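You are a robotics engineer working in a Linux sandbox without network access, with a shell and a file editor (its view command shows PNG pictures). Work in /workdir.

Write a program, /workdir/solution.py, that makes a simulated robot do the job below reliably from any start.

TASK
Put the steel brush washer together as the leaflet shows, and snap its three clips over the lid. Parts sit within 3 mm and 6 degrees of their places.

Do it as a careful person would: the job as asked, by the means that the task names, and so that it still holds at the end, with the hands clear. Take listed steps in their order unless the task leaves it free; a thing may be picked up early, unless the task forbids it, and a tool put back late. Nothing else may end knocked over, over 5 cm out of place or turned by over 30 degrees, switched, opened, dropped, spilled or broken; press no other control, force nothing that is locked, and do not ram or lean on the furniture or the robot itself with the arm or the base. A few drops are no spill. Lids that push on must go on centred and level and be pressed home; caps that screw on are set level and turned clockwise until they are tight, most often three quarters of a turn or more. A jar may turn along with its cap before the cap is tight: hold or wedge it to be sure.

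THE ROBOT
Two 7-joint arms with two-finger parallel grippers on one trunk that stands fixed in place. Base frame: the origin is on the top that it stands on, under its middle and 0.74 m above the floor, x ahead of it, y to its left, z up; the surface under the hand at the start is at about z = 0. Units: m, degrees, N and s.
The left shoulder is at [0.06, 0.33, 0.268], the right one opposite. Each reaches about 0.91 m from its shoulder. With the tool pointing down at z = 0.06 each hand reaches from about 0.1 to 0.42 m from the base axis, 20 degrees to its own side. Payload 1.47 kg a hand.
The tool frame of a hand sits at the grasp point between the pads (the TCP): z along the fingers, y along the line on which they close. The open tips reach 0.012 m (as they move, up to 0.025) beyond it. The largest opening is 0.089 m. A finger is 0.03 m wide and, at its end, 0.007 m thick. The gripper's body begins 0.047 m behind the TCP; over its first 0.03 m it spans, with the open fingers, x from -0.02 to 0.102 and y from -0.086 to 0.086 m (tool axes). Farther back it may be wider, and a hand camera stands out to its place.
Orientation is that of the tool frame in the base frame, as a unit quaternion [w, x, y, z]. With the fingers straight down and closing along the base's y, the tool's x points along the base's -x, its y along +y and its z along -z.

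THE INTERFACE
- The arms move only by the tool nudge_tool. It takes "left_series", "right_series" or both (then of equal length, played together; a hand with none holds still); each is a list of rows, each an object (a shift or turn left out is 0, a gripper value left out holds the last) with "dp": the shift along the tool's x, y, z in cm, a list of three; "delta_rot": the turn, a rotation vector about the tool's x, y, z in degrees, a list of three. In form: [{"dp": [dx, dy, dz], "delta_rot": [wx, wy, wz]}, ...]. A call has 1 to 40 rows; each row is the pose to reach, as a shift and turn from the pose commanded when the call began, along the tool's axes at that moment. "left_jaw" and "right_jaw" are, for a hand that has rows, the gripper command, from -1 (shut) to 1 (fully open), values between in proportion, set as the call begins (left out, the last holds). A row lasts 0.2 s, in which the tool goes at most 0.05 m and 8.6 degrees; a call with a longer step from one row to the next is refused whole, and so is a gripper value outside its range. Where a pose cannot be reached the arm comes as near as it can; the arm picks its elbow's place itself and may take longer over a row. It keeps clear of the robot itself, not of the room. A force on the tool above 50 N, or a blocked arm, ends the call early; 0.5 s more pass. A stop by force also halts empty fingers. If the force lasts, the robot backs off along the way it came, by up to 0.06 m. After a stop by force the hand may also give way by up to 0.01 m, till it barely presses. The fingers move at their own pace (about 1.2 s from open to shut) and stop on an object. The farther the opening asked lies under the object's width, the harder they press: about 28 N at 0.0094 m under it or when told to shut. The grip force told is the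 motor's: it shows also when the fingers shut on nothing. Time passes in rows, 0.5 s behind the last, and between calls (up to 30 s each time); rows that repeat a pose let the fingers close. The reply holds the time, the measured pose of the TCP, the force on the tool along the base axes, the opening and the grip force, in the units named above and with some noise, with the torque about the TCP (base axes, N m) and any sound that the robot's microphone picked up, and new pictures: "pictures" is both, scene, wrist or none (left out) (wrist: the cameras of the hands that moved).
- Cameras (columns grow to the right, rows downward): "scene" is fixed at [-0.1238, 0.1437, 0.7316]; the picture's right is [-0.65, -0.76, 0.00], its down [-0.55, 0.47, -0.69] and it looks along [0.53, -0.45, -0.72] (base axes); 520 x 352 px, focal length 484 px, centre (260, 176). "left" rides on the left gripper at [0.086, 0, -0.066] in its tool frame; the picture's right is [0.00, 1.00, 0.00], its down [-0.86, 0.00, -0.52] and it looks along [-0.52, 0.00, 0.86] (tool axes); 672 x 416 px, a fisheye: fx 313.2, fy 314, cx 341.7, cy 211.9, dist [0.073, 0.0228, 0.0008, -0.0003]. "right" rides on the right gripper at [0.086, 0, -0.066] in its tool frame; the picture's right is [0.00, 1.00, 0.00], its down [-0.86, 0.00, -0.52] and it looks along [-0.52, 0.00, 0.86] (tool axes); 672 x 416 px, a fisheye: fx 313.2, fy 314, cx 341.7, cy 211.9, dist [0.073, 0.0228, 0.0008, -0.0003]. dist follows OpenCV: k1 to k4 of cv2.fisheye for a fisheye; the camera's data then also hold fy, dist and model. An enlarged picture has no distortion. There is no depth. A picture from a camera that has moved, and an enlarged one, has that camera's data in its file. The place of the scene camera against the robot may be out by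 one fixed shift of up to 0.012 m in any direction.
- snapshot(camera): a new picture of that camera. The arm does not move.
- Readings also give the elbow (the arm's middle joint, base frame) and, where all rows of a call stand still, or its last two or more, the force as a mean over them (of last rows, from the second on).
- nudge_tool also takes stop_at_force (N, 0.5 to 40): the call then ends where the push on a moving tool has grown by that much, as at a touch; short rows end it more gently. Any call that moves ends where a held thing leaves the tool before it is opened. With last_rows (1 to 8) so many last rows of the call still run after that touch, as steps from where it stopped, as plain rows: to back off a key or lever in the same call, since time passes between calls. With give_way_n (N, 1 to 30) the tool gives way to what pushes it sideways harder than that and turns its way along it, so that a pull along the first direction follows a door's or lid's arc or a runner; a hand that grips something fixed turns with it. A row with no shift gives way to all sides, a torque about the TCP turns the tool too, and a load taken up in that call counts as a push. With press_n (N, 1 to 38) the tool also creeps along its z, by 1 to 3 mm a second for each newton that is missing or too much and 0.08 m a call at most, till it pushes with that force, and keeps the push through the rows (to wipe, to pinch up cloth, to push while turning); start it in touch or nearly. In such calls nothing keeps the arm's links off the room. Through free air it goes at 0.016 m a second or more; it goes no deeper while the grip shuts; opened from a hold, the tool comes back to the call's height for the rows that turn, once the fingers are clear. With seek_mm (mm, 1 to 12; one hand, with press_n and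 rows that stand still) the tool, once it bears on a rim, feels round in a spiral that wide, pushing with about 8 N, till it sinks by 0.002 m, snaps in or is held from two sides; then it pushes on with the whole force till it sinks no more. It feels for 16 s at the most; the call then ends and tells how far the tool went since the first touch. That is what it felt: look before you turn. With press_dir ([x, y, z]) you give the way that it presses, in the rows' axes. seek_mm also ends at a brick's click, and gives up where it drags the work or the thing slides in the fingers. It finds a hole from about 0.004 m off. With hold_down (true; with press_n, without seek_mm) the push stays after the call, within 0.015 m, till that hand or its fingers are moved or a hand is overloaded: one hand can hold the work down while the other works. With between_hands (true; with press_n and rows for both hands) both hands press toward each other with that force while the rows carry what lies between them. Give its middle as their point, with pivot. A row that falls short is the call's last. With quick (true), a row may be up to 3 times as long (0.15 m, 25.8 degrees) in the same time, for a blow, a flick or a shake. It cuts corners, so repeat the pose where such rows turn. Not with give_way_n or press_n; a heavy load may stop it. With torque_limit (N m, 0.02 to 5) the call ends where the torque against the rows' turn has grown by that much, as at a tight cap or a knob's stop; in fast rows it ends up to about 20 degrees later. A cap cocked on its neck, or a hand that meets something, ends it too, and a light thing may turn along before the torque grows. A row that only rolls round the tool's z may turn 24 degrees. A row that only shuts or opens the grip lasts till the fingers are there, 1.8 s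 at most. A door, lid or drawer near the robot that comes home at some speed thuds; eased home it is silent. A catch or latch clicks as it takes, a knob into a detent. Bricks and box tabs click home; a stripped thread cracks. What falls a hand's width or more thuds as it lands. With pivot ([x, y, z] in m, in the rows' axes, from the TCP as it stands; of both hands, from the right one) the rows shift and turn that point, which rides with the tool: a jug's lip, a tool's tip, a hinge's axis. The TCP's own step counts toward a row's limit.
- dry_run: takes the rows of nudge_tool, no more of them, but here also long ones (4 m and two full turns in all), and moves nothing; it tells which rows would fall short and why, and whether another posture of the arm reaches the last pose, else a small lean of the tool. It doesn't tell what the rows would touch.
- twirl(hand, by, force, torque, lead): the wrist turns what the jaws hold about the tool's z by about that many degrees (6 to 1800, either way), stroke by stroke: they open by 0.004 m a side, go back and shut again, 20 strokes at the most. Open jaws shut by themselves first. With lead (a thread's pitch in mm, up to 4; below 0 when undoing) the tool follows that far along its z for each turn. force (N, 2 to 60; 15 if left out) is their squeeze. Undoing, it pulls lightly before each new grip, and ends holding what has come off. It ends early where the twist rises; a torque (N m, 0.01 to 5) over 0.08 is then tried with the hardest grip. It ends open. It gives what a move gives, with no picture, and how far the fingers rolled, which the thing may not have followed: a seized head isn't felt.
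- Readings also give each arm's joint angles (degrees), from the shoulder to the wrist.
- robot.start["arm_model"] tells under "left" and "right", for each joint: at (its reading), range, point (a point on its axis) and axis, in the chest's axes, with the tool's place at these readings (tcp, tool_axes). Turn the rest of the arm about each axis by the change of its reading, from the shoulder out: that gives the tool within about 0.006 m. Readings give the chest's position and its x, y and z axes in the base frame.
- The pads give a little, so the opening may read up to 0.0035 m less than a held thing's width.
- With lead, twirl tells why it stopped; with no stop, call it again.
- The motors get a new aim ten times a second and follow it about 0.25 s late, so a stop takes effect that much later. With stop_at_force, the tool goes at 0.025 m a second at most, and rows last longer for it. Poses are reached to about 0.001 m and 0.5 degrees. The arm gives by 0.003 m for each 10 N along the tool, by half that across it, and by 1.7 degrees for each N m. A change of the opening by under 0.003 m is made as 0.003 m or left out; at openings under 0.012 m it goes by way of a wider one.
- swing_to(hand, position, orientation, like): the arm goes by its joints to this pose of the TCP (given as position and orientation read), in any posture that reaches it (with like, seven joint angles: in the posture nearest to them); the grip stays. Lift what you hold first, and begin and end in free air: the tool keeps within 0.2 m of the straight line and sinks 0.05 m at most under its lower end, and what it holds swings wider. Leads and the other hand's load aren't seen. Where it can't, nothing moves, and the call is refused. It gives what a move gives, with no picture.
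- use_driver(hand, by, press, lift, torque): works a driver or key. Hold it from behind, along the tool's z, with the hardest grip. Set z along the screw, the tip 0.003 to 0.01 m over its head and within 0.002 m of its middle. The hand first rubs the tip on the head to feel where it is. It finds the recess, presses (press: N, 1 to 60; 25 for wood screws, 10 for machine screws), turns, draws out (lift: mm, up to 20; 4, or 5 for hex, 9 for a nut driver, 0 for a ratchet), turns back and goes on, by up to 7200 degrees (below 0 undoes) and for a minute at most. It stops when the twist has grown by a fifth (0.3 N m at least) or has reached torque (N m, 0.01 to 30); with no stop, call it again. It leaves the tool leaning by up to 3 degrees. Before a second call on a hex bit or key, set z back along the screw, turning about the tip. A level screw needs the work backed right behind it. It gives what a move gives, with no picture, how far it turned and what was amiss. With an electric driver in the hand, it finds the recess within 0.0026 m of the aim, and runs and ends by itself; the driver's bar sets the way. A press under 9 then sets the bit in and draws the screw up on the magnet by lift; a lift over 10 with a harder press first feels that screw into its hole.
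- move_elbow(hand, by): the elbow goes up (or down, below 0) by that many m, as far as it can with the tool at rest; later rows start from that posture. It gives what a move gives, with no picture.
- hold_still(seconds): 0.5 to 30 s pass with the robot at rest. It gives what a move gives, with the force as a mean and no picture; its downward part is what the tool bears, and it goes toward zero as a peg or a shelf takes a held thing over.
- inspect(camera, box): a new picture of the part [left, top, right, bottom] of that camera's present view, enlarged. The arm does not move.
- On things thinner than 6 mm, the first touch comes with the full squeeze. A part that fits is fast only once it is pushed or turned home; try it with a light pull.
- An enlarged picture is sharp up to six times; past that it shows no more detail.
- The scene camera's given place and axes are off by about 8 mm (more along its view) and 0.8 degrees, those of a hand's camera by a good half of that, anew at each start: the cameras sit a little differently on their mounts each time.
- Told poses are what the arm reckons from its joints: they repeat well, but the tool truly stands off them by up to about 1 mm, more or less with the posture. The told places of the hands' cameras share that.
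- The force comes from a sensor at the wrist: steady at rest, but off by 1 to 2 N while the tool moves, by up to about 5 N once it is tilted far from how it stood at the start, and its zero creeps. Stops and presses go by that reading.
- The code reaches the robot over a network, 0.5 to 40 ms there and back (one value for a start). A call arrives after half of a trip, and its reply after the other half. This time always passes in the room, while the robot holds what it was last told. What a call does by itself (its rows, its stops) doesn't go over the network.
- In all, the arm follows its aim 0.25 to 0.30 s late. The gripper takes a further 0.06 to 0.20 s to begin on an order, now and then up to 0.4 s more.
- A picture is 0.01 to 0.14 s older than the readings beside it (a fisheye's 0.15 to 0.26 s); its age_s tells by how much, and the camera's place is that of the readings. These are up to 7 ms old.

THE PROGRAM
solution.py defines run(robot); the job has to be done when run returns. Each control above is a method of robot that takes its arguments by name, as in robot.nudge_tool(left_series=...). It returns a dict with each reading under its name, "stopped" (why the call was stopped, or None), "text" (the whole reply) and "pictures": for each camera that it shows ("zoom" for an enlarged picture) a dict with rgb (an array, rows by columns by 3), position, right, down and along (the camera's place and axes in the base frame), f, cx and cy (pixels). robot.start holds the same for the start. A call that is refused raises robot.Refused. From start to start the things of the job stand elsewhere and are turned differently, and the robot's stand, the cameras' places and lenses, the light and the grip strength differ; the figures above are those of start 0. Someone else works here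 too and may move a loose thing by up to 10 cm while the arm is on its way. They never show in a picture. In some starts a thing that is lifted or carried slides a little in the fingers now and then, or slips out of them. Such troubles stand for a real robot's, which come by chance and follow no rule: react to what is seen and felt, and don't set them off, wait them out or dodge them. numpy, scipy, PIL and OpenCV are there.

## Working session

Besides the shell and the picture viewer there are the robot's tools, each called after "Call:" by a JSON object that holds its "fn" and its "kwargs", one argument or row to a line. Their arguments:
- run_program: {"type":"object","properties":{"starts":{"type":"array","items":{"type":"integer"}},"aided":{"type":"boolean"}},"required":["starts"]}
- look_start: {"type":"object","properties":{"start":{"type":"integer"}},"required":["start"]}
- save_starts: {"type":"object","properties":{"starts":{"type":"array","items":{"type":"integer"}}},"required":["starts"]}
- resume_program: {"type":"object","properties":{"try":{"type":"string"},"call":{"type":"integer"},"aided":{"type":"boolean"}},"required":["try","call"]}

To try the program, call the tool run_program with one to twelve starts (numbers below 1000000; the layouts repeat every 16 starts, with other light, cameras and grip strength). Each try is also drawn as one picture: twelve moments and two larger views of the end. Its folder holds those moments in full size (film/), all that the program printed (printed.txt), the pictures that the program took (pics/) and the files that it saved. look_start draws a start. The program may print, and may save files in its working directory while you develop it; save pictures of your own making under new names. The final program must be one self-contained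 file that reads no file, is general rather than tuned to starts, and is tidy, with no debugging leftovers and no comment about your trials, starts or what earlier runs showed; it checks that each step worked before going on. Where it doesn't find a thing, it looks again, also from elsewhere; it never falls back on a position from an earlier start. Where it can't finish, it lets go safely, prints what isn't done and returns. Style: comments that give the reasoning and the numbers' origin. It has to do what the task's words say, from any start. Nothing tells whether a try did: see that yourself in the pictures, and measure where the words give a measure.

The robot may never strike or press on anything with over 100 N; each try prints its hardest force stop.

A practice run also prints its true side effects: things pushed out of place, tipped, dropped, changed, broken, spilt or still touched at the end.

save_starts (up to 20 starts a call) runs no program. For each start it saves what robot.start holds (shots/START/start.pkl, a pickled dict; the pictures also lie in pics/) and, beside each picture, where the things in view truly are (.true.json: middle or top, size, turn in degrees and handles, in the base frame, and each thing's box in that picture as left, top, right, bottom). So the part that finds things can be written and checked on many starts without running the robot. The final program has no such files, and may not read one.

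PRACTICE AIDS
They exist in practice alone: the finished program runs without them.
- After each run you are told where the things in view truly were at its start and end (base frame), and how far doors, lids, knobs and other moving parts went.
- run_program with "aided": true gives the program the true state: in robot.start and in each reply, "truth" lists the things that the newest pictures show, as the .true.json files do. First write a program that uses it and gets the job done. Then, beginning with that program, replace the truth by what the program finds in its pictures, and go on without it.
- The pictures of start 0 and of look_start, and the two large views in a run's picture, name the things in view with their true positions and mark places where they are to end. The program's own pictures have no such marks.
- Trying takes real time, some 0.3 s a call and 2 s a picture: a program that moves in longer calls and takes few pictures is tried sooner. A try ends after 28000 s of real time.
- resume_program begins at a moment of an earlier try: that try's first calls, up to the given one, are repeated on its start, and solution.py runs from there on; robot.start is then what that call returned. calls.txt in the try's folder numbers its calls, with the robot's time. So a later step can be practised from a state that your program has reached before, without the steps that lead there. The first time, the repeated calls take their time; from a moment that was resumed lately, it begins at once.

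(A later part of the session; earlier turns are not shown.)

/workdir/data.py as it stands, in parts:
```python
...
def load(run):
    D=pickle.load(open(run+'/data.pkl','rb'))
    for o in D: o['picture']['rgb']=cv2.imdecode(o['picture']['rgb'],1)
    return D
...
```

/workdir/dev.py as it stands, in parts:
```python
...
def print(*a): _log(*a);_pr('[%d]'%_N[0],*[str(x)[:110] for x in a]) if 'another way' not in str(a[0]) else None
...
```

View /workdir/tmp_112c.png

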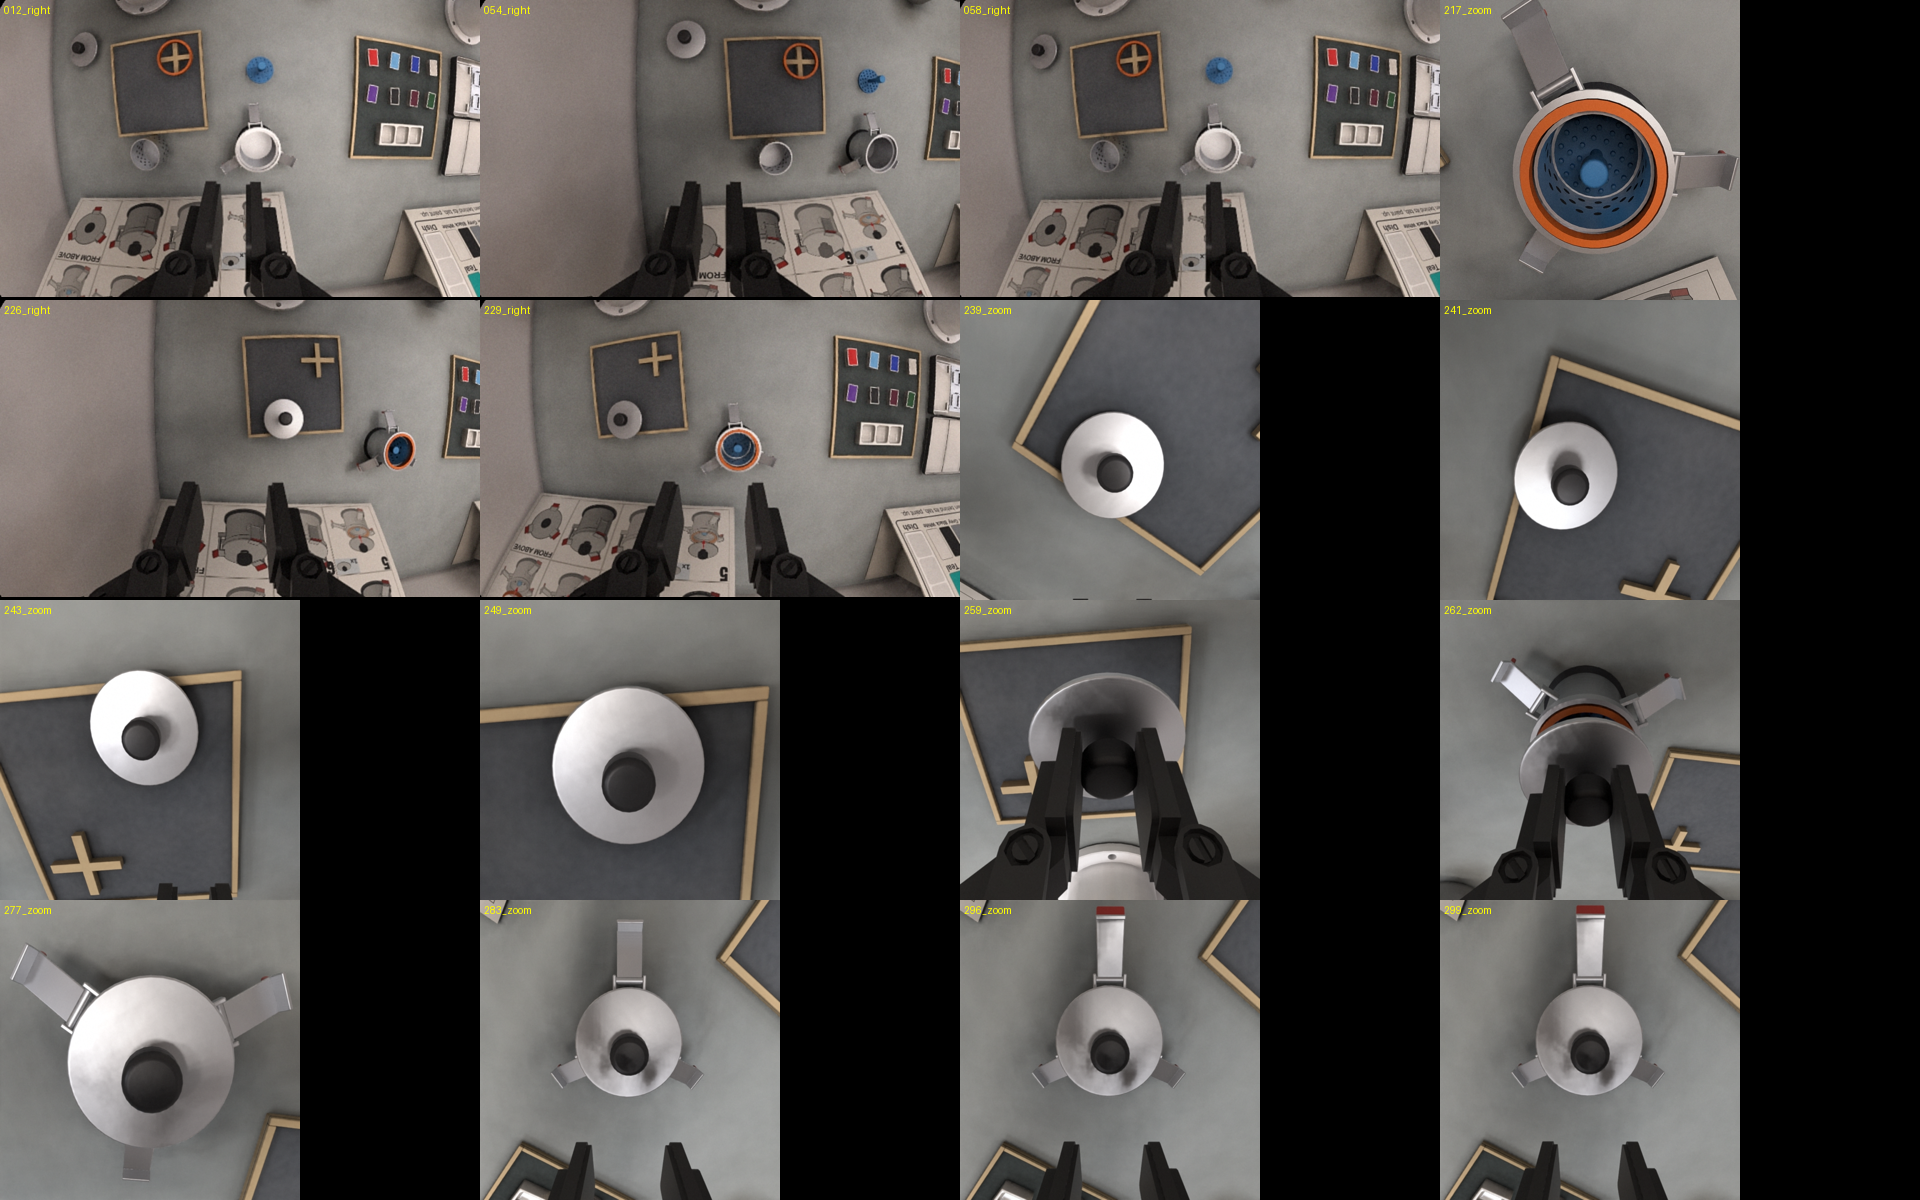

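```bash
cd /workdir && cat > probe.py <<'E'
def run(robot):
    s = robot.start
    for k in s:
        if k.startswith('right_') or k.startswith('left_') or k in ('clock','stopped'): print(k, s[k])
    print(s.get('text','')[:300])
    o = robot.snapshot(camera='scene')
    for t in o.get('truth', []):
        if 'leaflet' in t['name']: print({k: t[k] for k in ('name','centre','yaw')})
E
cp probe.py solution.py; python - <<'E'
import json, numpy as np
from PIL import Image, ImageDraw
j=json.load(open('/workdir/runs/037_start112/pics/217_zoom.json')); print(j)
im=Image.open('/workdir/runs/037_start112/pics/217_zoom.png').convert('RGB'); d=ImageDraw.Draw(im)
def pr(p):
    v=np.array(p)-j['position']; z=v@j['along']; return (j['cx']+j['f']*(v@j['right'])/z, j['cy']+j['f']*(v@j['down'])/z)
for c,yaw,col in(((.553,-.275),-85,'red'),((.562,-.338),-91,'cyan')):
    a=np.radians(yaw+90); n=np.array([np.cos(a),np.sin(a)]); t=np.array([-n[1],n[0]])
    b=np.array(c)-.0965*n
    d.line([pr([*(b-.05*t),0]),pr([*(b+.21*t),0]),pr([*(b+.21*t+.03*n),.041])],fill=col,width=2)
im.save('/workdir/tmp_217.png')
E
```

```text
{'position': [0.3117, -0.1121, 0.2161], 'right': [0.3462, 0.9381, -0.0009], 'down': [0.8001, -0.2948, 0.5224], 'along': [0.4899, -0.1815, -0.8527], 'f': 785.5, 'cx': 363.4, 'cy': 632.0, 'age_s': 0.183}
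```

View /workdir/tmp_217.png

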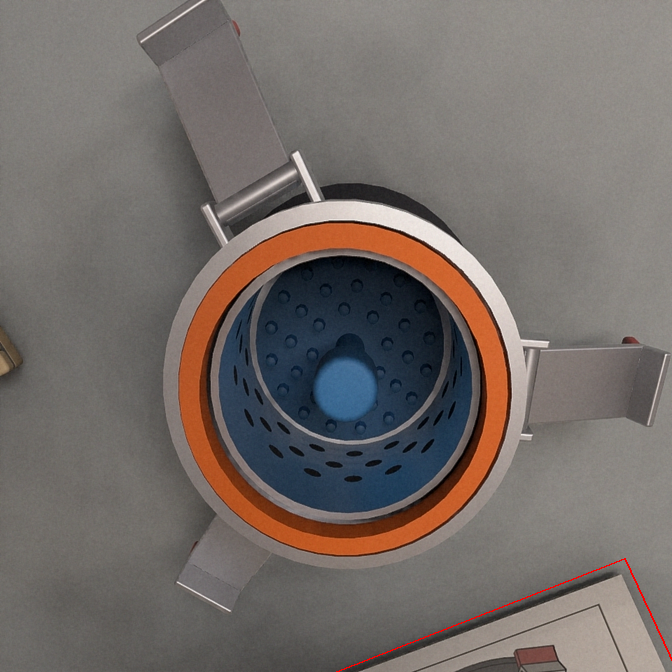

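Call:
{"fn": "resume_program", "kwargs": {
  "try": "037_start112",
  "call": 188,
  "aided": true
}}

```text
start 112: the program ran to its end; ended at 301 s after 1 calls; force stops 0; side effects: none; picture: runs/038_start112/film.png
truly, at the start (base frame, m): steel brush washer middle [0.353, -0.122, 0.033], turned 157.0 degrees; sieve basket middle [0.366, -0.306, 0.025], turned -175.0 degrees; blue scrubber middle [0.228, -0.121, 0.023], turned -69.0 degrees; orange sealing ring middle [0.208, -0.263, 0.018], turned -85.0 degrees; brush washer lid middle [0.175, -0.454, 0.015], turned 150.0 degrees; first toggle clip middle [0.374, -0.074, 0.033], turned to 115.0 degrees (shut 0.0, open 115.0); third toggle clip middle [0.385, -0.169, 0.033], turned to 115.0 degrees (shut 0.0, open 115.0); second toggle clip middle [0.298, -0.132, 0.033], turned to 115.0 degrees (shut 0.0, open 115.0); brush washer leaflet middle [0.553, -0.275, 0.133], turned -85.0 degrees; draining tray middle [0.252, -0.299, 0.007], turned -85.0 degrees; three well mixing dish middle [0.327, 0.147, 0.014], turned -90.0 degrees; violet watercolour pan middle [0.257, 0.077, 0.012], turned -96.0 degrees; black watercolour pan middle [0.257, 0.125, 0.012], turned -87.0 degrees; large pan tray middle [0.265, 0.147, 0.005], turned -90.0 degrees; maroon watercolour pan middle [0.257, 0.171, 0.012], turned -92.0 degrees; scarlet watercolour pan middle [0.193, 0.076, 0.012], turned -85.0 degrees
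truly, at the end (base frame, m): steel brush washer middle [0.353, -0.122, 0.033], turned 157.0 degrees; sieve basket middle [0.352, -0.125, 0.031], turned -145.0 degrees; blue scrubber middle [0.352, -0.125, 0.033], turned -57.0 degrees; orange sealing ring middle [0.351, -0.125, 0.064], turned -68.0 degrees; brush washer lid middle [0.309, -0.319, 0.023], turned -148.0 degrees; first toggle clip middle [0.373, -0.074, 0.033], turned to 115.0 degrees (shut 0.0, open 115.0); third toggle clip middle [0.385, -0.169, 0.033], turned to 115.0 degrees (shut 0.0, open 115.0); brush washer leaflet middle [0.553, -0.275, 0.133], turned -85.0 degrees; second toggle clip middle [0.297, -0.132, 0.033], turned to 115.0 degrees (shut 0.0, open 115.0); three well mixing dish middle [0.327, 0.147, 0.014], turned -90.0 degrees; violet watercolour pan middle [0.257, 0.077, 0.012], turned -96.0 degrees; black watercolour pan middle [0.257, 0.125, 0.012], turned -87.0 degrees; large pan tray middle [0.265, 0.147, 0.005], turned -90.0 degrees; maroon watercolour pan middle [0.257, 0.171, 0.012], turned -92.0 degrees; colour chart middle [0.584, 0.41, 0.133], turned -90.0 degrees; scarlet watercolour pan middle [0.193, 0.076, 0.012], turned -85.0 degrees
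truly, parts that move: first toggle clip turns from 0 (shut) to 115 (open) degrees: 115 at the start, 115 to 115 on the way, 115 at the end; third toggle clip turns from 0 (shut) to 115 (open) degrees: 115 at the start, 115 to 115 on the way, 115 at the end; second toggle clip turns from 0 (shut) to 115 (open) degrees: 115 at the start, 115 to 115 on the way, 115 at the end
stopped None
clock 300.9
left_position [0.3788, 0.3849, 0.4447]
left_orientation [0.0, -0.34, 0.94, 0.002]
left_contact_force [-0.4, -0.5, -0.2]
left_moment [0.07, -0.07, 0.01]
left_grip_width 0.0123
left_gripper_force 0.1
left_joint angles [-11.3, -24.9, 1.1, 104.9, 0.3, 100.1, -150.4]
left_elbow [-0.0141, 0.3141, 0.556]
right_position [0.5321, -0.0008, 0.2693]
right_orientation [-0.017, 0.876, 0.104, 0.47]
right_contact_force [-0.2, -0.2, 0.6]
right_moment [-0.12, 0.05, -0.04]
right_grip_width 0.0341
right_gripper_force 0.1
right_joint angles [128.0, 24.6, -98.4, 131.5, -55.3, 1.8, 81.5]
right_elbow [0.03, -0.2069, 0.5382]
clock: 300.9
left_position: [0.3788, 0.3849, 0.4447]
left_orientation: [0.0, -0.34, 0.94, 0.002]
left_contact_force: [-0.4, -0.5, -0.2]
left_moment: [0.07, -0.07, 0.01]
left_grip_width: 0.0123
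left_gripper_force: 0.1
left_joint angles: [-11.3, -24.9, 1.1, 104.9, 0.3, 100.1, -150.4]
left_elbow: [-0.0
{'name': 'brush washer leaflet', 'centre': [0.553, -0.275, 0.133], 'yaw': -85.0}
```

Call:
{"fn": "resume_program", "kwargs": {
  "try": "037_start112",
  "call": 189,
  "aided": true
}}

```text
start 112: the program ran to its end; ended at 303 s after 1 calls; force stops 0; side effects: none; picture: runs/039_start112/film.png
truly, at the start (base frame, m): steel brush washer middle [0.353, -0.122, 0.033], turned 157.0 degrees; sieve basket middle [0.366, -0.306, 0.025], turned -175.0 degrees; blue scrubber middle [0.228, -0.121, 0.023], turned -69.0 degrees; orange sealing ring middle [0.208, -0.263, 0.018], turned -85.0 degrees; brush washer lid middle [0.175, -0.454, 0.015], turned 150.0 degrees; first toggle clip middle [0.374, -0.074, 0.033], turned to 115.0 degrees (shut 0.0, open 115.0); third toggle clip middle [0.385, -0.169, 0.033], turned to 115.0 degrees (shut 0.0, open 115.0); second toggle clip middle [0.298, -0.132, 0.033], turned to 115.0 degrees (shut 0.0, open 115.0); brush washer leaflet middle [0.553, -0.275, 0.133], turned -85.0 degrees; draining tray middle [0.252, -0.299, 0.007], turned -85.0 degrees; three well mixing dish middle [0.327, 0.147, 0.014], turned -90.0 degrees; violet watercolour pan middle [0.257, 0.077, 0.012], turned -96.0 degrees; black watercolour pan middle [0.257, 0.125, 0.012], turned -87.0 degrees; large pan tray middle [0.265, 0.147, 0.005], turned -90.0 degrees; maroon watercolour pan middle [0.257, 0.171, 0.012], turned -92.0 degrees; scarlet watercolour pan middle [0.193, 0.076, 0.012], turned -85.0 degrees
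truly, at the end (base frame, m): steel brush washer middle [0.353, -0.122, 0.033], turned 157.0 degrees; sieve basket middle [0.352, -0.125, 0.031], turned -145.0 degrees; blue scrubber middle [0.352, -0.125, 0.033], turned -57.0 degrees; orange sealing ring middle [0.351, -0.125, 0.064], turned -68.0 degrees; brush washer lid middle [0.309, -0.319, 0.023], turned -148.0 degrees; brush washer leaflet middle [0.562, -0.338, 0.133], turned -91.0 degrees; third toggle clip middle [0.385, -0.169, 0.033], turned to 115.0 degrees (shut 0.0, open 115.0); colour chart middle [0.584, 0.41, 0.133], turned -90.0 degrees; first toggle clip middle [0.373, -0.074, 0.033], turned to 115.0 degrees (shut 0.0, open 115.0); second toggle clip middle [0.297, -0.132, 0.033], turned to 115.0 degrees (shut 0.0, open 115.0)
truly, parts that move: first toggle clip turns from 0 (shut) to 115 (open) degrees: 115 at the start, 115 to 115 on the way, 115 at the end; third toggle clip turns from 0 (shut) to 115 (open) degrees: 115 at the start, 115 to 115 on the way, 115 at the end; second toggle clip turns from 0 (shut) to 115 (open) degrees: 115 at the start, 115 to 115 on the way, 115 at the end
stopped None
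clock 303.0
left_position [0.3788, 0.385, 0.4447]
left_orientation [0.0, -0.34, 0.94, 0.002]
left_contact_force [-0.4, -0.5, 0.2]
left_moment [0.07, -0.07, 0.0]
left_grip_width 0.0123
left_gripper_force 0.1
left_joint angles [-11.3, -25.0, 1.1, 104.9, 0.3, 100.1, -150.4]
left_elbow [-0.0141, 0.3141, 0.556]
right_position [0.5797, -0.3012, 0.3156]
right_orientation [0.138, 0.743, -0.477, 0.447]
right_contact_force [-0.4, 1.2, -0.5]
right_moment [-0.19, -0.08, -0.1]
right_grip_width 0.0341
right_gripper_force 0.1
right_joint angles [113.5, 35.4, -105.9, 127.9, -24.8, 35.7, 95.9]
right_elbow [0.043, -0.1649, 0.5152]
clock: 303.0
left_position: [0.3788, 0.385, 0.4447]
left_orientation: [0.0, -0.34, 0.94, 0.002]
left_contact_force: [-0.4, -0.5, 0.2]
left_moment: [0.07, -0.07, 0.0]
left_grip_width: 0.0123
left_gripper_force: 0.1
left_joint angles: [-11.3, -25.0, 1.1, 104.9, 0.3, 100.1, -150.4]
left_elbow: [-0.0141
{'name': 'brush washer leaflet', 'centre': [0.562, -0.338, 0.133], 'yaw': -91.0}
```

```bash
cd /workdir && cat src/c_plan.py
```

```text
# ------------------------------------------------------------------ planning

# The leaflet is a tent card that leans away, with a wall right behind it; sizes from the scene camera's pictures.
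CARD_HEIGHT, CARD_DEPTH, CARD_LEAN = 0.27, 0.19, np.radians(36)
TRAVEL_FLOOR = 0.1                              # over the finished washer, which is 0.09 high
AMPLE = 0.03                                    # a clearance that needs no bettering
BERTH = 0.06                                    # the robot swings one arm only this much wider of the other


@dataclass
class Room:
    """What the arms must keep off, besides the robot; the robot itself does not watch for it."""
    wall: float                                 # y of the wall on the right
    card: np.ndarray                            # the cards' foot line: x = card[0] + card[1] * y
    things: list = field(default_factory=list)  # upright cylinders (x, y, radius, height)
    shunned: list = field(default_factory=list)  # (side, posture) of the plans that have failed

    def off_things(self, points):
        gap = np.full(points.shape[:-1], np.inf)
        for *centre, radius, height in self.things:
            out, over = np.linalg.norm(points[..., :2] - centre, axis=-1) - radius, points[..., 2] - height
            gap = np.minimum(gap, np.hypot(np.maximum(out, 0), np.maximum(over, 0)))
        return gap

    def finger_gap(self, pose, opening):
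        return self.off_things(pose[0] + finger_boxes(opening) @ pose[1].T).min()

    def clearance(self, side, q, other=None, floor=None):
        """For each posture, the least gap to the room, the robot and the other arm's balls.

        At work the fingers are among the things on purpose; a floor holds for them as well.
        """
        centres = ball_centres(side, q)
        a, b = SELF_PAIRS
        own = np.linalg.norm(centres[:, a] - centres[:, b], axis=-1) - BALL_RADIUS[a] - BALL_RADIUS[b]
        moving = BALL_LINK > 0
        centres, radius = centres[:, moving], BALL_RADIUS[moving]
        x, y, z = np.moveaxis(centres, -1, 0)
        to_card = (self.card[0] + self.card[1] * y - x) * np.cos(CARD_LEAN) + z * np.sin(CARD_LEAN)
        back = self.card[0] + self.card[1] * SHOULDER['right'][1] + CARD_DEPTH
        gap = np.minimum(np.minimum(y - self.wall, back - x), np.maximum(to_card, z - CARD_HEIGHT))
        fixed, size = POST_CENTRE, POST_RADIUS
        if other is not None:
            fixed, size = np.vstack([fixed, other]), np.r_[size, BALL_RADIUS + BERTH * (floor is not None)]
        gap = np.minimum(gap, (cdist(centres.reshape(-1, 3), fixed) - size).min(1).reshape(gap.shape))
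        if floor is not None:
            gap = np.minimum(gap, z - floor + AMPLE)
        below = np.minimum(self.off_things(centres), z - 0.022)     # the trays and what lies in them
        gap = np.where(BALL_LINK[moving] == FINGERS, gap, np.minimum(gap, below + 0.01))
        # The robot itself keeps its links a little apart, and falls short rather than close in.
        return np.minimum((gap - radius).min(1), own.min(1) - 0.01)


@dataclass
class Route:
    """One way to do a piece of work: the tool's poses in turn, and how much worse than ideal it is."""
    poses: list
    cost: float = 0.0
    choice: tuple = ()


@dataclass
class Plan:
    side: str
    route: Route
    joints: np.ndarray      # the posture at each pose of the route
    gap: float              # the least clearance on the way
    cost: float


def plans(room, side, routes, q_now, other=None, stay=False):
    """Plans for one arm, best first. The routes have equally many poses.

    With stay, the arm keeps its posture and each route begins at its present pose.
    """
    def worth(gap, reserve):
        # A clearance that falls from AMPLE to nothing costs 3, as does a joint near its limit.
        return 3 * (np.maximum(1 - gap / AMPLE, 0) ** 2 + np.maximum(1 - reserve / 15, 0) ** 2)

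    def cheapest(cost, most):
        # Only a few postures a route, so that the shortlist stays varied.
        order = np.argsort(cost)
        return np.concatenate([order[which[order] == k][:most] for k in np.unique(which)])

    entries = [q_now[None] if stay else postures(side, *route.poses[0]) for route in routes]
    if not any(map(len, entries)):
        return []
    q, which = np.concatenate(entries), np.repeat(np.arange(len(routes)), [len(e) for e in entries])
    # The other costs: swinging far, an elbow that hangs low over the table, and being like a plan that failed.
    elbow = SHOULDER[side][2] + 0.3 * np.cos(np.radians(q[:, 1]))
    base = (np.array([route.cost for route in routes])[which]
            + np.abs(q - q_now).sum(1) / 1200 + 2 * np.maximum(0.45 - elbow, 0))
    for where, posture in room.shunned:
        base += (where == side) * np.exp(-np.sum((q - posture) ** 2, 1) / 40 ** 2)
    gap, reserve = room.clearance(side, q, other), joint_reserve(q)
    if stay:
        gap, reserve = np.full_like(gap, AMPLE), np.full_like(gap, 15)
    keep = cheapest(base + worth(gap, reserve), max(8, 600 // len(routes)))
    q, which, base, gap, reserve = (v[keep] for v in (q, which, base, gap, reserve))
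    joints = [q]
    for k in range(1, len(routes[0].poses)):
        legs = [(route.poses[k - 1], route.poses[k]) for route in routes]
        count = 1 + int(max(np.linalg.norm(b[0] - a[0]) / 0.04 + np.linalg.norm(rotvec(a[1].T @ b[1])) / 0.25
                            for a, b in legs))
        for step in zip(*(between(a, b, count) for a, b in legs)):
            q, miss = follow(side, q, *(np.array(v)[which] for v in zip(*step)))
            gap = np.minimum(gap, room.clearance(side, q, other))
            reserve = np.where(miss > 0.003, -1, np.minimum(reserve, joint_reserve(q)))
        joints.append(q)
    joints, cost = np.stack(joints, 1), base + worth(gap, reserve)
    return [Plan(side, routes[which[i]], joints[i], gap[i], cost[i])
            for i in np.argsort(cost) if gap[i] > 0 and reserve[i] > 2]


def swing_path(room, side, start, goal, other, floor, rng):
    """Postures to pass, the goal included, so that straight moves of the joints stay clear."""
    ends = room.clearance(side, np.array([start, goal]), other, floor)

    def gaps(a, b, count=16):
        q = a[:, None] + (b - a)[:, None] * np.linspace(0, 1, count)[:, None]
        return room.clearance(side, q.reshape(-1, 7), other, floor).reshape(len(q), -1).min(1)

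    # The way need not be roomier than its ends.
    wanted = min(0.8 * AMPLE, ends.min() - 0.003)
    if gaps(start[None], goal[None], 40)[0] > wanted:
        return [goal]
    best = (-np.inf, None)
    for spread in (15, 25, 40, 60):
        via = start + (goal - start) * rng.uniform(0, 1, (400, 1)) + rng.normal(0, spread, (400, 7))
        # With the elbow nearly straight, the tool's pose hardly fixes the posture.
        via = via[(joint_reserve(via) > 8) & (via[:, 3] > 30)]
        via = via[room.clearance(side, via, other, floor) > AMPLE]
        if not len(via):
            continue
        via = via[np.argsort(np.linalg.norm(via - start, axis=1) + np.linalg.norm(via - goal, axis=1))][:120]
        out, back = gaps(start[None], via), gaps(via, goal[None])
        ways = [([v], min(a, b)) for v, a, b in zip(via, out, back)]
        for i, j in itertools.product(np.argsort(-np.minimum(out, wanted), kind='stable')[:8],
                                      np.argsort(-np.minimum(back, wanted), kind='stable')[:8]):
            ways.append(([via[i], via[j]], min(out[i], back[j], gaps(via[[i]], via[[j]])[0])))
        for way, gap in ways:
            if gap >= wanted:
                return way + [goal]
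            best = max(best, (gap, way), key=lambda pair: pair[0])
    if best[0] > min(0.003, wanted - 0.005):
        return best[1] + [goal]
    raise Stuck(f'the {side} arm has no clear way')
```

```bash
cd /workdir && cat src/b_kin.py src/e_arm.py
```

```text
# ------------------------------------------------------------------ the arms' build

# The arm of robot.start['arm_model'] with all joints at zero, from its shoulder. It then
# points straight up, and its joints turn about z and y by turns.
SHOULDER = {'left': np.array([0.06, 0.33, 0.268]), 'right': np.array([0.06, -0.33, 0.268])}
JOINT_SIGN = {'left': np.array([-1, 1, -1, 1, -1, 1, -1]), 'right': np.ones(7)}
JOINT_POINT = np.array([[0, 0, 0], [0, 0, 0], [0, 0, .293], [.0525, 0, .293],
                        [-.025, 0, .6355], [-.025, 0, .6355], [-.101, 0, .7325]])
JOINT_LOW = np.array([-175, -116, -175, -3, -175, -95, -175])
JOINT_HIGH = np.array([175, 118, 175, 181, 175, 178, 175])
TCP_POINT, TCP_FRAME = np.array([-.101, 0, .8823]), np.diag([-1.0, -1.0, 1.0])

# The robot's bulk as rods (link, end, end, radius), measured in the scene camera's pictures and rounded up.
# Link 0 is the column under the shoulder; HAND and FINGERS are given in the tool frame.
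HAND, FINGERS = 8, 9
RODS = [
    (0, (0, 0, -.25), (0, 0, 0), .056),
    (2, (0, .07, -.01), (0, .07, .10), .05), (2, (0, .03, .13), (0, 0, .21), .045),
    (3, (0, 0, .25), (.0525, 0, .293), .05),
    (4, (.0525, -.06, .293), (-.025, -.055, .365), .048), (4, (-.025, 0, .39), (-.025, 0, .5), .043),
    (4, (.0525, -.04, .293), (-.015, -.01, .48), .048),
    (5, (-.025, -.02, .55), (-.025, -.04, .6355), .04),
    (6, (-.025, .01, .6355), (-.101, 0, .6355), .043), (6, (-.101, 0, .68), (-.101, 0, .73), .045),
    (HAND, (0, -.012, -.11), (0, .012, -.11), .04), (HAND, (0, -.046, -.06), (0, .046, -.06), .02),
    (HAND, (-.052, 0, -.088), (-.052, 0, -.112), .024),
    (HAND, (.05, 0, -.088), (.07, 0, -.085), .014), (HAND, (.092, 0, -.085), (.092, 0, -.075), .022),
    (FINGERS, (0, -.03, -.03), (0, .03, -.03), .018), (FINGERS, (0, -.008, .008), (0, .008, .008), .018),
]
# The scene camera's post and its foot stand between the arms, in the base frame.
POST = [(0, (-.01, 0, .1), (-.27, 0, 1.1), .035), (0, (-.1, 0, .06), (.02, 0, .06), .06)]


def rods_to_balls(rods):
    """Link, centre and radius of overlapping balls that fill the rods."""
    balls = []
    for link, a, b, radius in rods:
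        count = int(np.linalg.norm(np.subtract(a, b)) / (1.2 * radius)) + 2
        for centre in np.linspace(a, b, count):
            balls.append((link, TCP_POINT + TCP_FRAME @ centre if link >= HAND else centre, radius))
    return [np.array(column) for column in zip(*balls)]


BALL_LINK, BALL_CENTRE, BALL_RADIUS = rods_to_balls(RODS)
_, POST_CENTRE, POST_RADIUS = rods_to_balls(POST)
# Balls of one arm that can meet: the column or upper arm with what lies past the elbow,
# and the forearm with the hand.
_near, _far = BALL_LINK[:, None], BALL_LINK[None, :]
SELF_PAIRS = np.nonzero((_near == 0) & (_far >= 4) | (_near == 2) & (_far >= 5)
                        | np.isin(_near, (3, 4)) & (_far >= HAND))


def link_frames(side, q):
    """Rotation and shift of links 0 to 7 for each row of joint angles."""
    R, t = np.tile(np.eye(3), (len(q), 1, 1)), np.tile(SHOULDER[side], (len(q), 1))
    frames = [(R, t)]
    for axis, point, angle in zip('zyzyzyz', JOINT_POINT, (q * JOINT_SIGN[side]).T):
        turn = R @ about(axis, angle)
        R, t = turn, t + (R - turn) @ point
        frames.append((R, t))
    return frames


def tool_poses(frames):
    R, t = frames[-1]
    return t + R @ TCP_POINT, R @ TCP_FRAME


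def ball_centres(side, q):
    frames = link_frames(side, q)
    return np.stack([frames[min(link, 7)][1] + frames[min(link, 7)][0] @ centre
                     for link, centre in zip(BALL_LINK, BALL_CENTRE)], 1)


def postures(side, p, R):
    """Joint angles that put the tool at a pose, for joint 7 in steps of 6 degrees.

    Joint 7 fixes the wrist's centre, whose distance from the shoulder gives the elbow's
    angle. The forearm must lie square to joint 6, which leaves two places for the elbow.
    """
    def triad(a, b):
        a, normal = unit(a), unit(np.cross(a, b))
        return np.stack([a, normal, np.cross(a, normal)], -1)

    q7 = np.arange(-174.0, 180, 6)
    link6 = R @ TCP_FRAME @ about('z', -q7)
    wrist, axis6 = p - link6 @ (TCP_POINT - JOINT_POINT[5]) - SHOULDER[side], link6[..., 1]
    upper, fore = JOINT_POINT[3], JOINT_POINT[4] - JOINT_POINT[3]
    flat = wrist - axis6 * np.sum(wrist * axis6, 1, keepdims=True)
    found = []
    with np.errstate(invalid='ignore'):
        bend = np.arccos((np.sum(wrist ** 2, 1) - upper @ upper - fore @ fore)
                         / (2 * np.linalg.norm(upper) * np.linalg.norm(fore)))
        q4 = np.degrees(np.arctan2(upper[0], upper[2]) - np.arctan2(fore[0], fore[2]) + bend)
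        elbow = about('y', q4)
        to_wrist, along = upper + elbow @ fore, elbow[..., 2]
        swivel = np.arccos(np.sum(to_wrist * along, 1) / np.linalg.norm(flat, axis=1))[:, None]
        for way, s in itertools.product((1, -1), repeat=2):
            axis5 = np.cos(swivel) * unit(flat) + way * np.sin(swivel) * np.cross(axis6, unit(flat))
            A = triad(wrist, axis5) @ triad(to_wrist, along).swapaxes(1, 2)
            W = (A @ elbow).swapaxes(1, 2) @ link6
            q1, q2, q3, q5, q6 = np.degrees([
                np.arctan2(s * A[:, 1, 2], s * A[:, 0, 2]), s * np.arccos(A[:, 2, 2]),
                np.arctan2(s * A[:, 2, 1], -s * A[:, 2, 0]),
                np.arctan2(-W[:, 0, 1], W[:, 1, 1]), np.arctan2(-W[:, 2, 0], W[:, 2, 2])])
            found.append(np.stack([q1, q2, q3, q4, q5, q6, q7], 1) * JOINT_SIGN[side])
    q = np.concatenate(found)
    return q[joint_reserve(q) > 3]


def joint_reserve(q):
    return np.minimum(q - JOINT_LOW, JOINT_HIGH - q).min(-1)


def follow(side, q, p, R):
    """The postures that rows lead to from q, and how far they miss the nearby poses (p, R).

    The robot follows rows with the least joint motion, as the damped pseudo-inverse does.
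    """
    for _ in range(3):
        frames = link_frames(side, q)
        now, frame = tool_poses(frames)
        columns = []
        for k, (turn, shift) in enumerate(frames[1:]):
            axis = turn[..., 2 - k % 2] * JOINT_SIGN[side][k]
            columns.append(np.hstack([np.cross(axis, now - shift - turn @ JOINT_POINT[k]), axis]))
        J = np.stack(columns, -1)
        error = np.hstack([p - now, np.cross(frame, R, axis=-2).sum(-1) / 2])
        step = J.swapaxes(1, 2) @ np.linalg.solve(J @ J.swapaxes(1, 2) + 1e-4 * np.eye(6), error[..., None])
        q = q + np.degrees(step[..., 0])
    return q, np.linalg.norm(error, axis=1)


def finger_boxes(opening):
    """Points that fill boxes round the fingers, a little oversize: each pad, the bar on its back and its two links."""
    inner, tip = opening / 2, tip_reach(opening)
    boxes = [((-.0157, .0157), (inner - .001, inner + .008), (tip - .04, tip + .0005)),
             ((-.008, .008), (inner, inner + .015), (tip - .04, tip - .008)),
             ((-.013, .013), (inner, inner + .021), (-.05, tip - .038)),
             ((-.013, .013), (inner, inner + .04), (-.06, tip - .052))]
    points = np.array([grid(*(np.linspace(*ends, 3) for ends in box)) for box in boxes])
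    return np.concatenate([points, points * [1, -1, 1]])


def sag(R, opening):
    """How far the fingers reach below the TCP."""
    return -np.min(finger_boxes(opening) @ R[2])


# ------------------------------------------------------------------ moving

FULL_OPENING = 0.0888
CAMERA_PLACE = np.array([0.086, 0.0, -0.066])   # in the tool frame
# Out of the way, each arm stands up in the plane of its own column, hand over the cards' height.
REST = {'right': np.array([90.0, -5, -90, 70, 0, 110, 120]),
        'left': np.array([-10.0, -25, 0, 105, 0, 100, -150])}


def resting(side):
    return ball_centres(side, REST[side][None])[0]


class Arm:
    """One arm with its readings. Moves start from the measured pose, so no error adds up."""

    def __init__(self, robot, side):
        self.robot, self.side = robot, side
        self.mount = None                       # the camera's offset from its told place
        self.load, self.grip = None, None       # the part in the fingers, and its pose in the tool frame
        self.loose = 0.012                      # the opening that frees the fingers from their present work
        self.lens = robot.start['pictures'][side]
        self.read(robot.start)
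        # The camera's told axes in the tool frame.
        self.camera_axes = self.R.T @ np.column_stack([self.lens[k] for k in ('right', 'down', 'along')])

    def read(self, reply):
        w, x, y, z = reply[f'{self.side}_orientation']
        self.R = Rotation.from_quat([x, y, z, w]).as_matrix()
        self.p = np.array(reply[f'{self.side}_position'])
        self.q = np.array(reply[f'{self.side}_joint angles'])
        self.force = np.array(reply[f'{self.side}_contact_force'])
        self.moment = np.array(reply[f'{self.side}_moment'])
        self.opening = reply[f'{self.side}_grip_width']
        return reply

    @property
    def pose(self):
        return self.p, self.R

    def balls(self):
        return ball_centres(self.side, self.q[None])[0]

    def series(self, poses):
        return [{'dp': (100 * self.R.T @ (p - self.p)).tolist(),
                 'delta_rot': np.degrees(rotvec(self.R.T @ R)).tolist()} for p, R in poses]

    def steps(self, poses, pace):
        """The way through the poses, cut into rows of at most pace and 6 degrees."""
        rows = [self.pose]
        for pose in poses:
            length = max(np.linalg.norm(pose[0] - rows[-1][0]) / pace,
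                         np.degrees(np.linalg.norm(rotvec(rows[-1][1].T @ pose[1]))) / 6)
            rows += between(rows[-1], pose, int(length) + 1)
        return rows[1:]

    def move(self, *poses, pace=0.025, touch=None):
        """Go through the poses. With touch, go slowly, stop at that force and tell if it did."""
        rows = self.steps(poses, pace)
        rows += [rows[-1]] * 2                  # the arm lags its aim by more than a row
        options = {} if touch is None else {'stop_at_force': touch}
        for k in range(0, len(rows), 40):
            reply = self.read(self.robot.nudge_tool(
                **{f'{self.side}_series': self.series(rows[k:k + 40])}, **options))
            if reply['stopped']:
                if self.load and 'left the tool' in reply['stopped']:
                    fallen, self.load = self.load, None
                    raise Lost(fallen.shape, 'has slipped from the fingers')
                if touch is None:
                    raise Stuck(reply['stopped'])
                return True
        if np.linalg.norm(self.p - poses[-1][0]) > 0.012:
            raise Stuck(f'the {self.side} arm fell short')
        return False

    def reach(self, pose):
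        """Go to a nearby pose and take out the millimetre or so by which the arm misses it."""
        for _ in range(4):
            if (np.linalg.norm(self.p - pose[0]) < 0.3 * MM
                    and np.linalg.norm(rotvec(self.R.T @ pose[1])) < np.radians(0.3)):
                break
            self.move(pose, pace=0.015)

    def shift(self, by, **options):
        return self.move((self.p + by, self.R), **options)

    def jaws(self, opening):
        """Set the opening; the rows outlast the fingers' travel, 1.2 s over all, and their delay."""
        rows = 3 + int(7 * abs(opening - self.opening) / FULL_OPENING)
        self.read(self.robot.nudge_tool(**{f'{self.side}_series': [{'dp': [0, 0, 0]}] * rows,
                                           f'{self.side}_jaw': 2 * opening / FULL_OPENING - 1}))

    def can_follow(self, poses):
        """Ask the robot, which knows its own shape best, whether rows would reach the poses."""
        reply = self.robot.dry_run(**{f'{self.side}_series': self.series(poses)})
        return 'every row is in reach' in reply['text']

    def swing(self, goal):
        """Go to a posture, in hops so short that the robot's own way stays near the straight one.

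        Tells if the arm kept to that way, as the robot may choose another posture for a pose.
        """
        hops = 1 + int(np.abs(goal - self.q).max() / 40)
        for q in np.linspace(self.q, goal, hops + 1)[1:]:
            (p,), (R,) = tool_poses(link_frames(self.side, q[None]))
            x, y, z, w = Rotation.from_matrix(R).as_quat().tolist()
            try:
                reply = self.read(self.robot.swing_to(hand=self.side, position=p.tolist(),
                                                      orientation=[w, x, y, z], like=q.tolist()))
            except self.robot.Refused as refusal:
                raise Stuck(f'swing refused: {refusal}') from None
            if reply['stopped']:
                raise Stuck(reply['stopped'])
            if np.linalg.norm(self.balls() - ball_centres(self.side, q[None])[0], axis=1).max() > 0.08:
                return False
        return True

    def view(self, point=None, radius=None):
        """A picture from the hand; given a point, an enlargement of what lies within radius of it."""
        if point is None:
            return View(self.robot.snapshot(camera=self.side)['pictures'][self.side], self)
        told = dict(self.lens, position=self.p + self.R @ CAMERA_PLACE)
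        told['right'], told['down'], told['along'] = (self.R @ self.camera_axes).T
        whole = View(told, self)
        centre, half = whole.project(point), radius * whole.scale(point)
        size = np.array(whole.rgb.shape[1::-1])
        box = np.r_[np.clip(centre - half, 0, size - 40), np.clip(centre + half, 40, size)]
        return View(self.robot.inspect(camera=self.side, box=[int(v) for v in box])['pictures']['zoom'], self)
```

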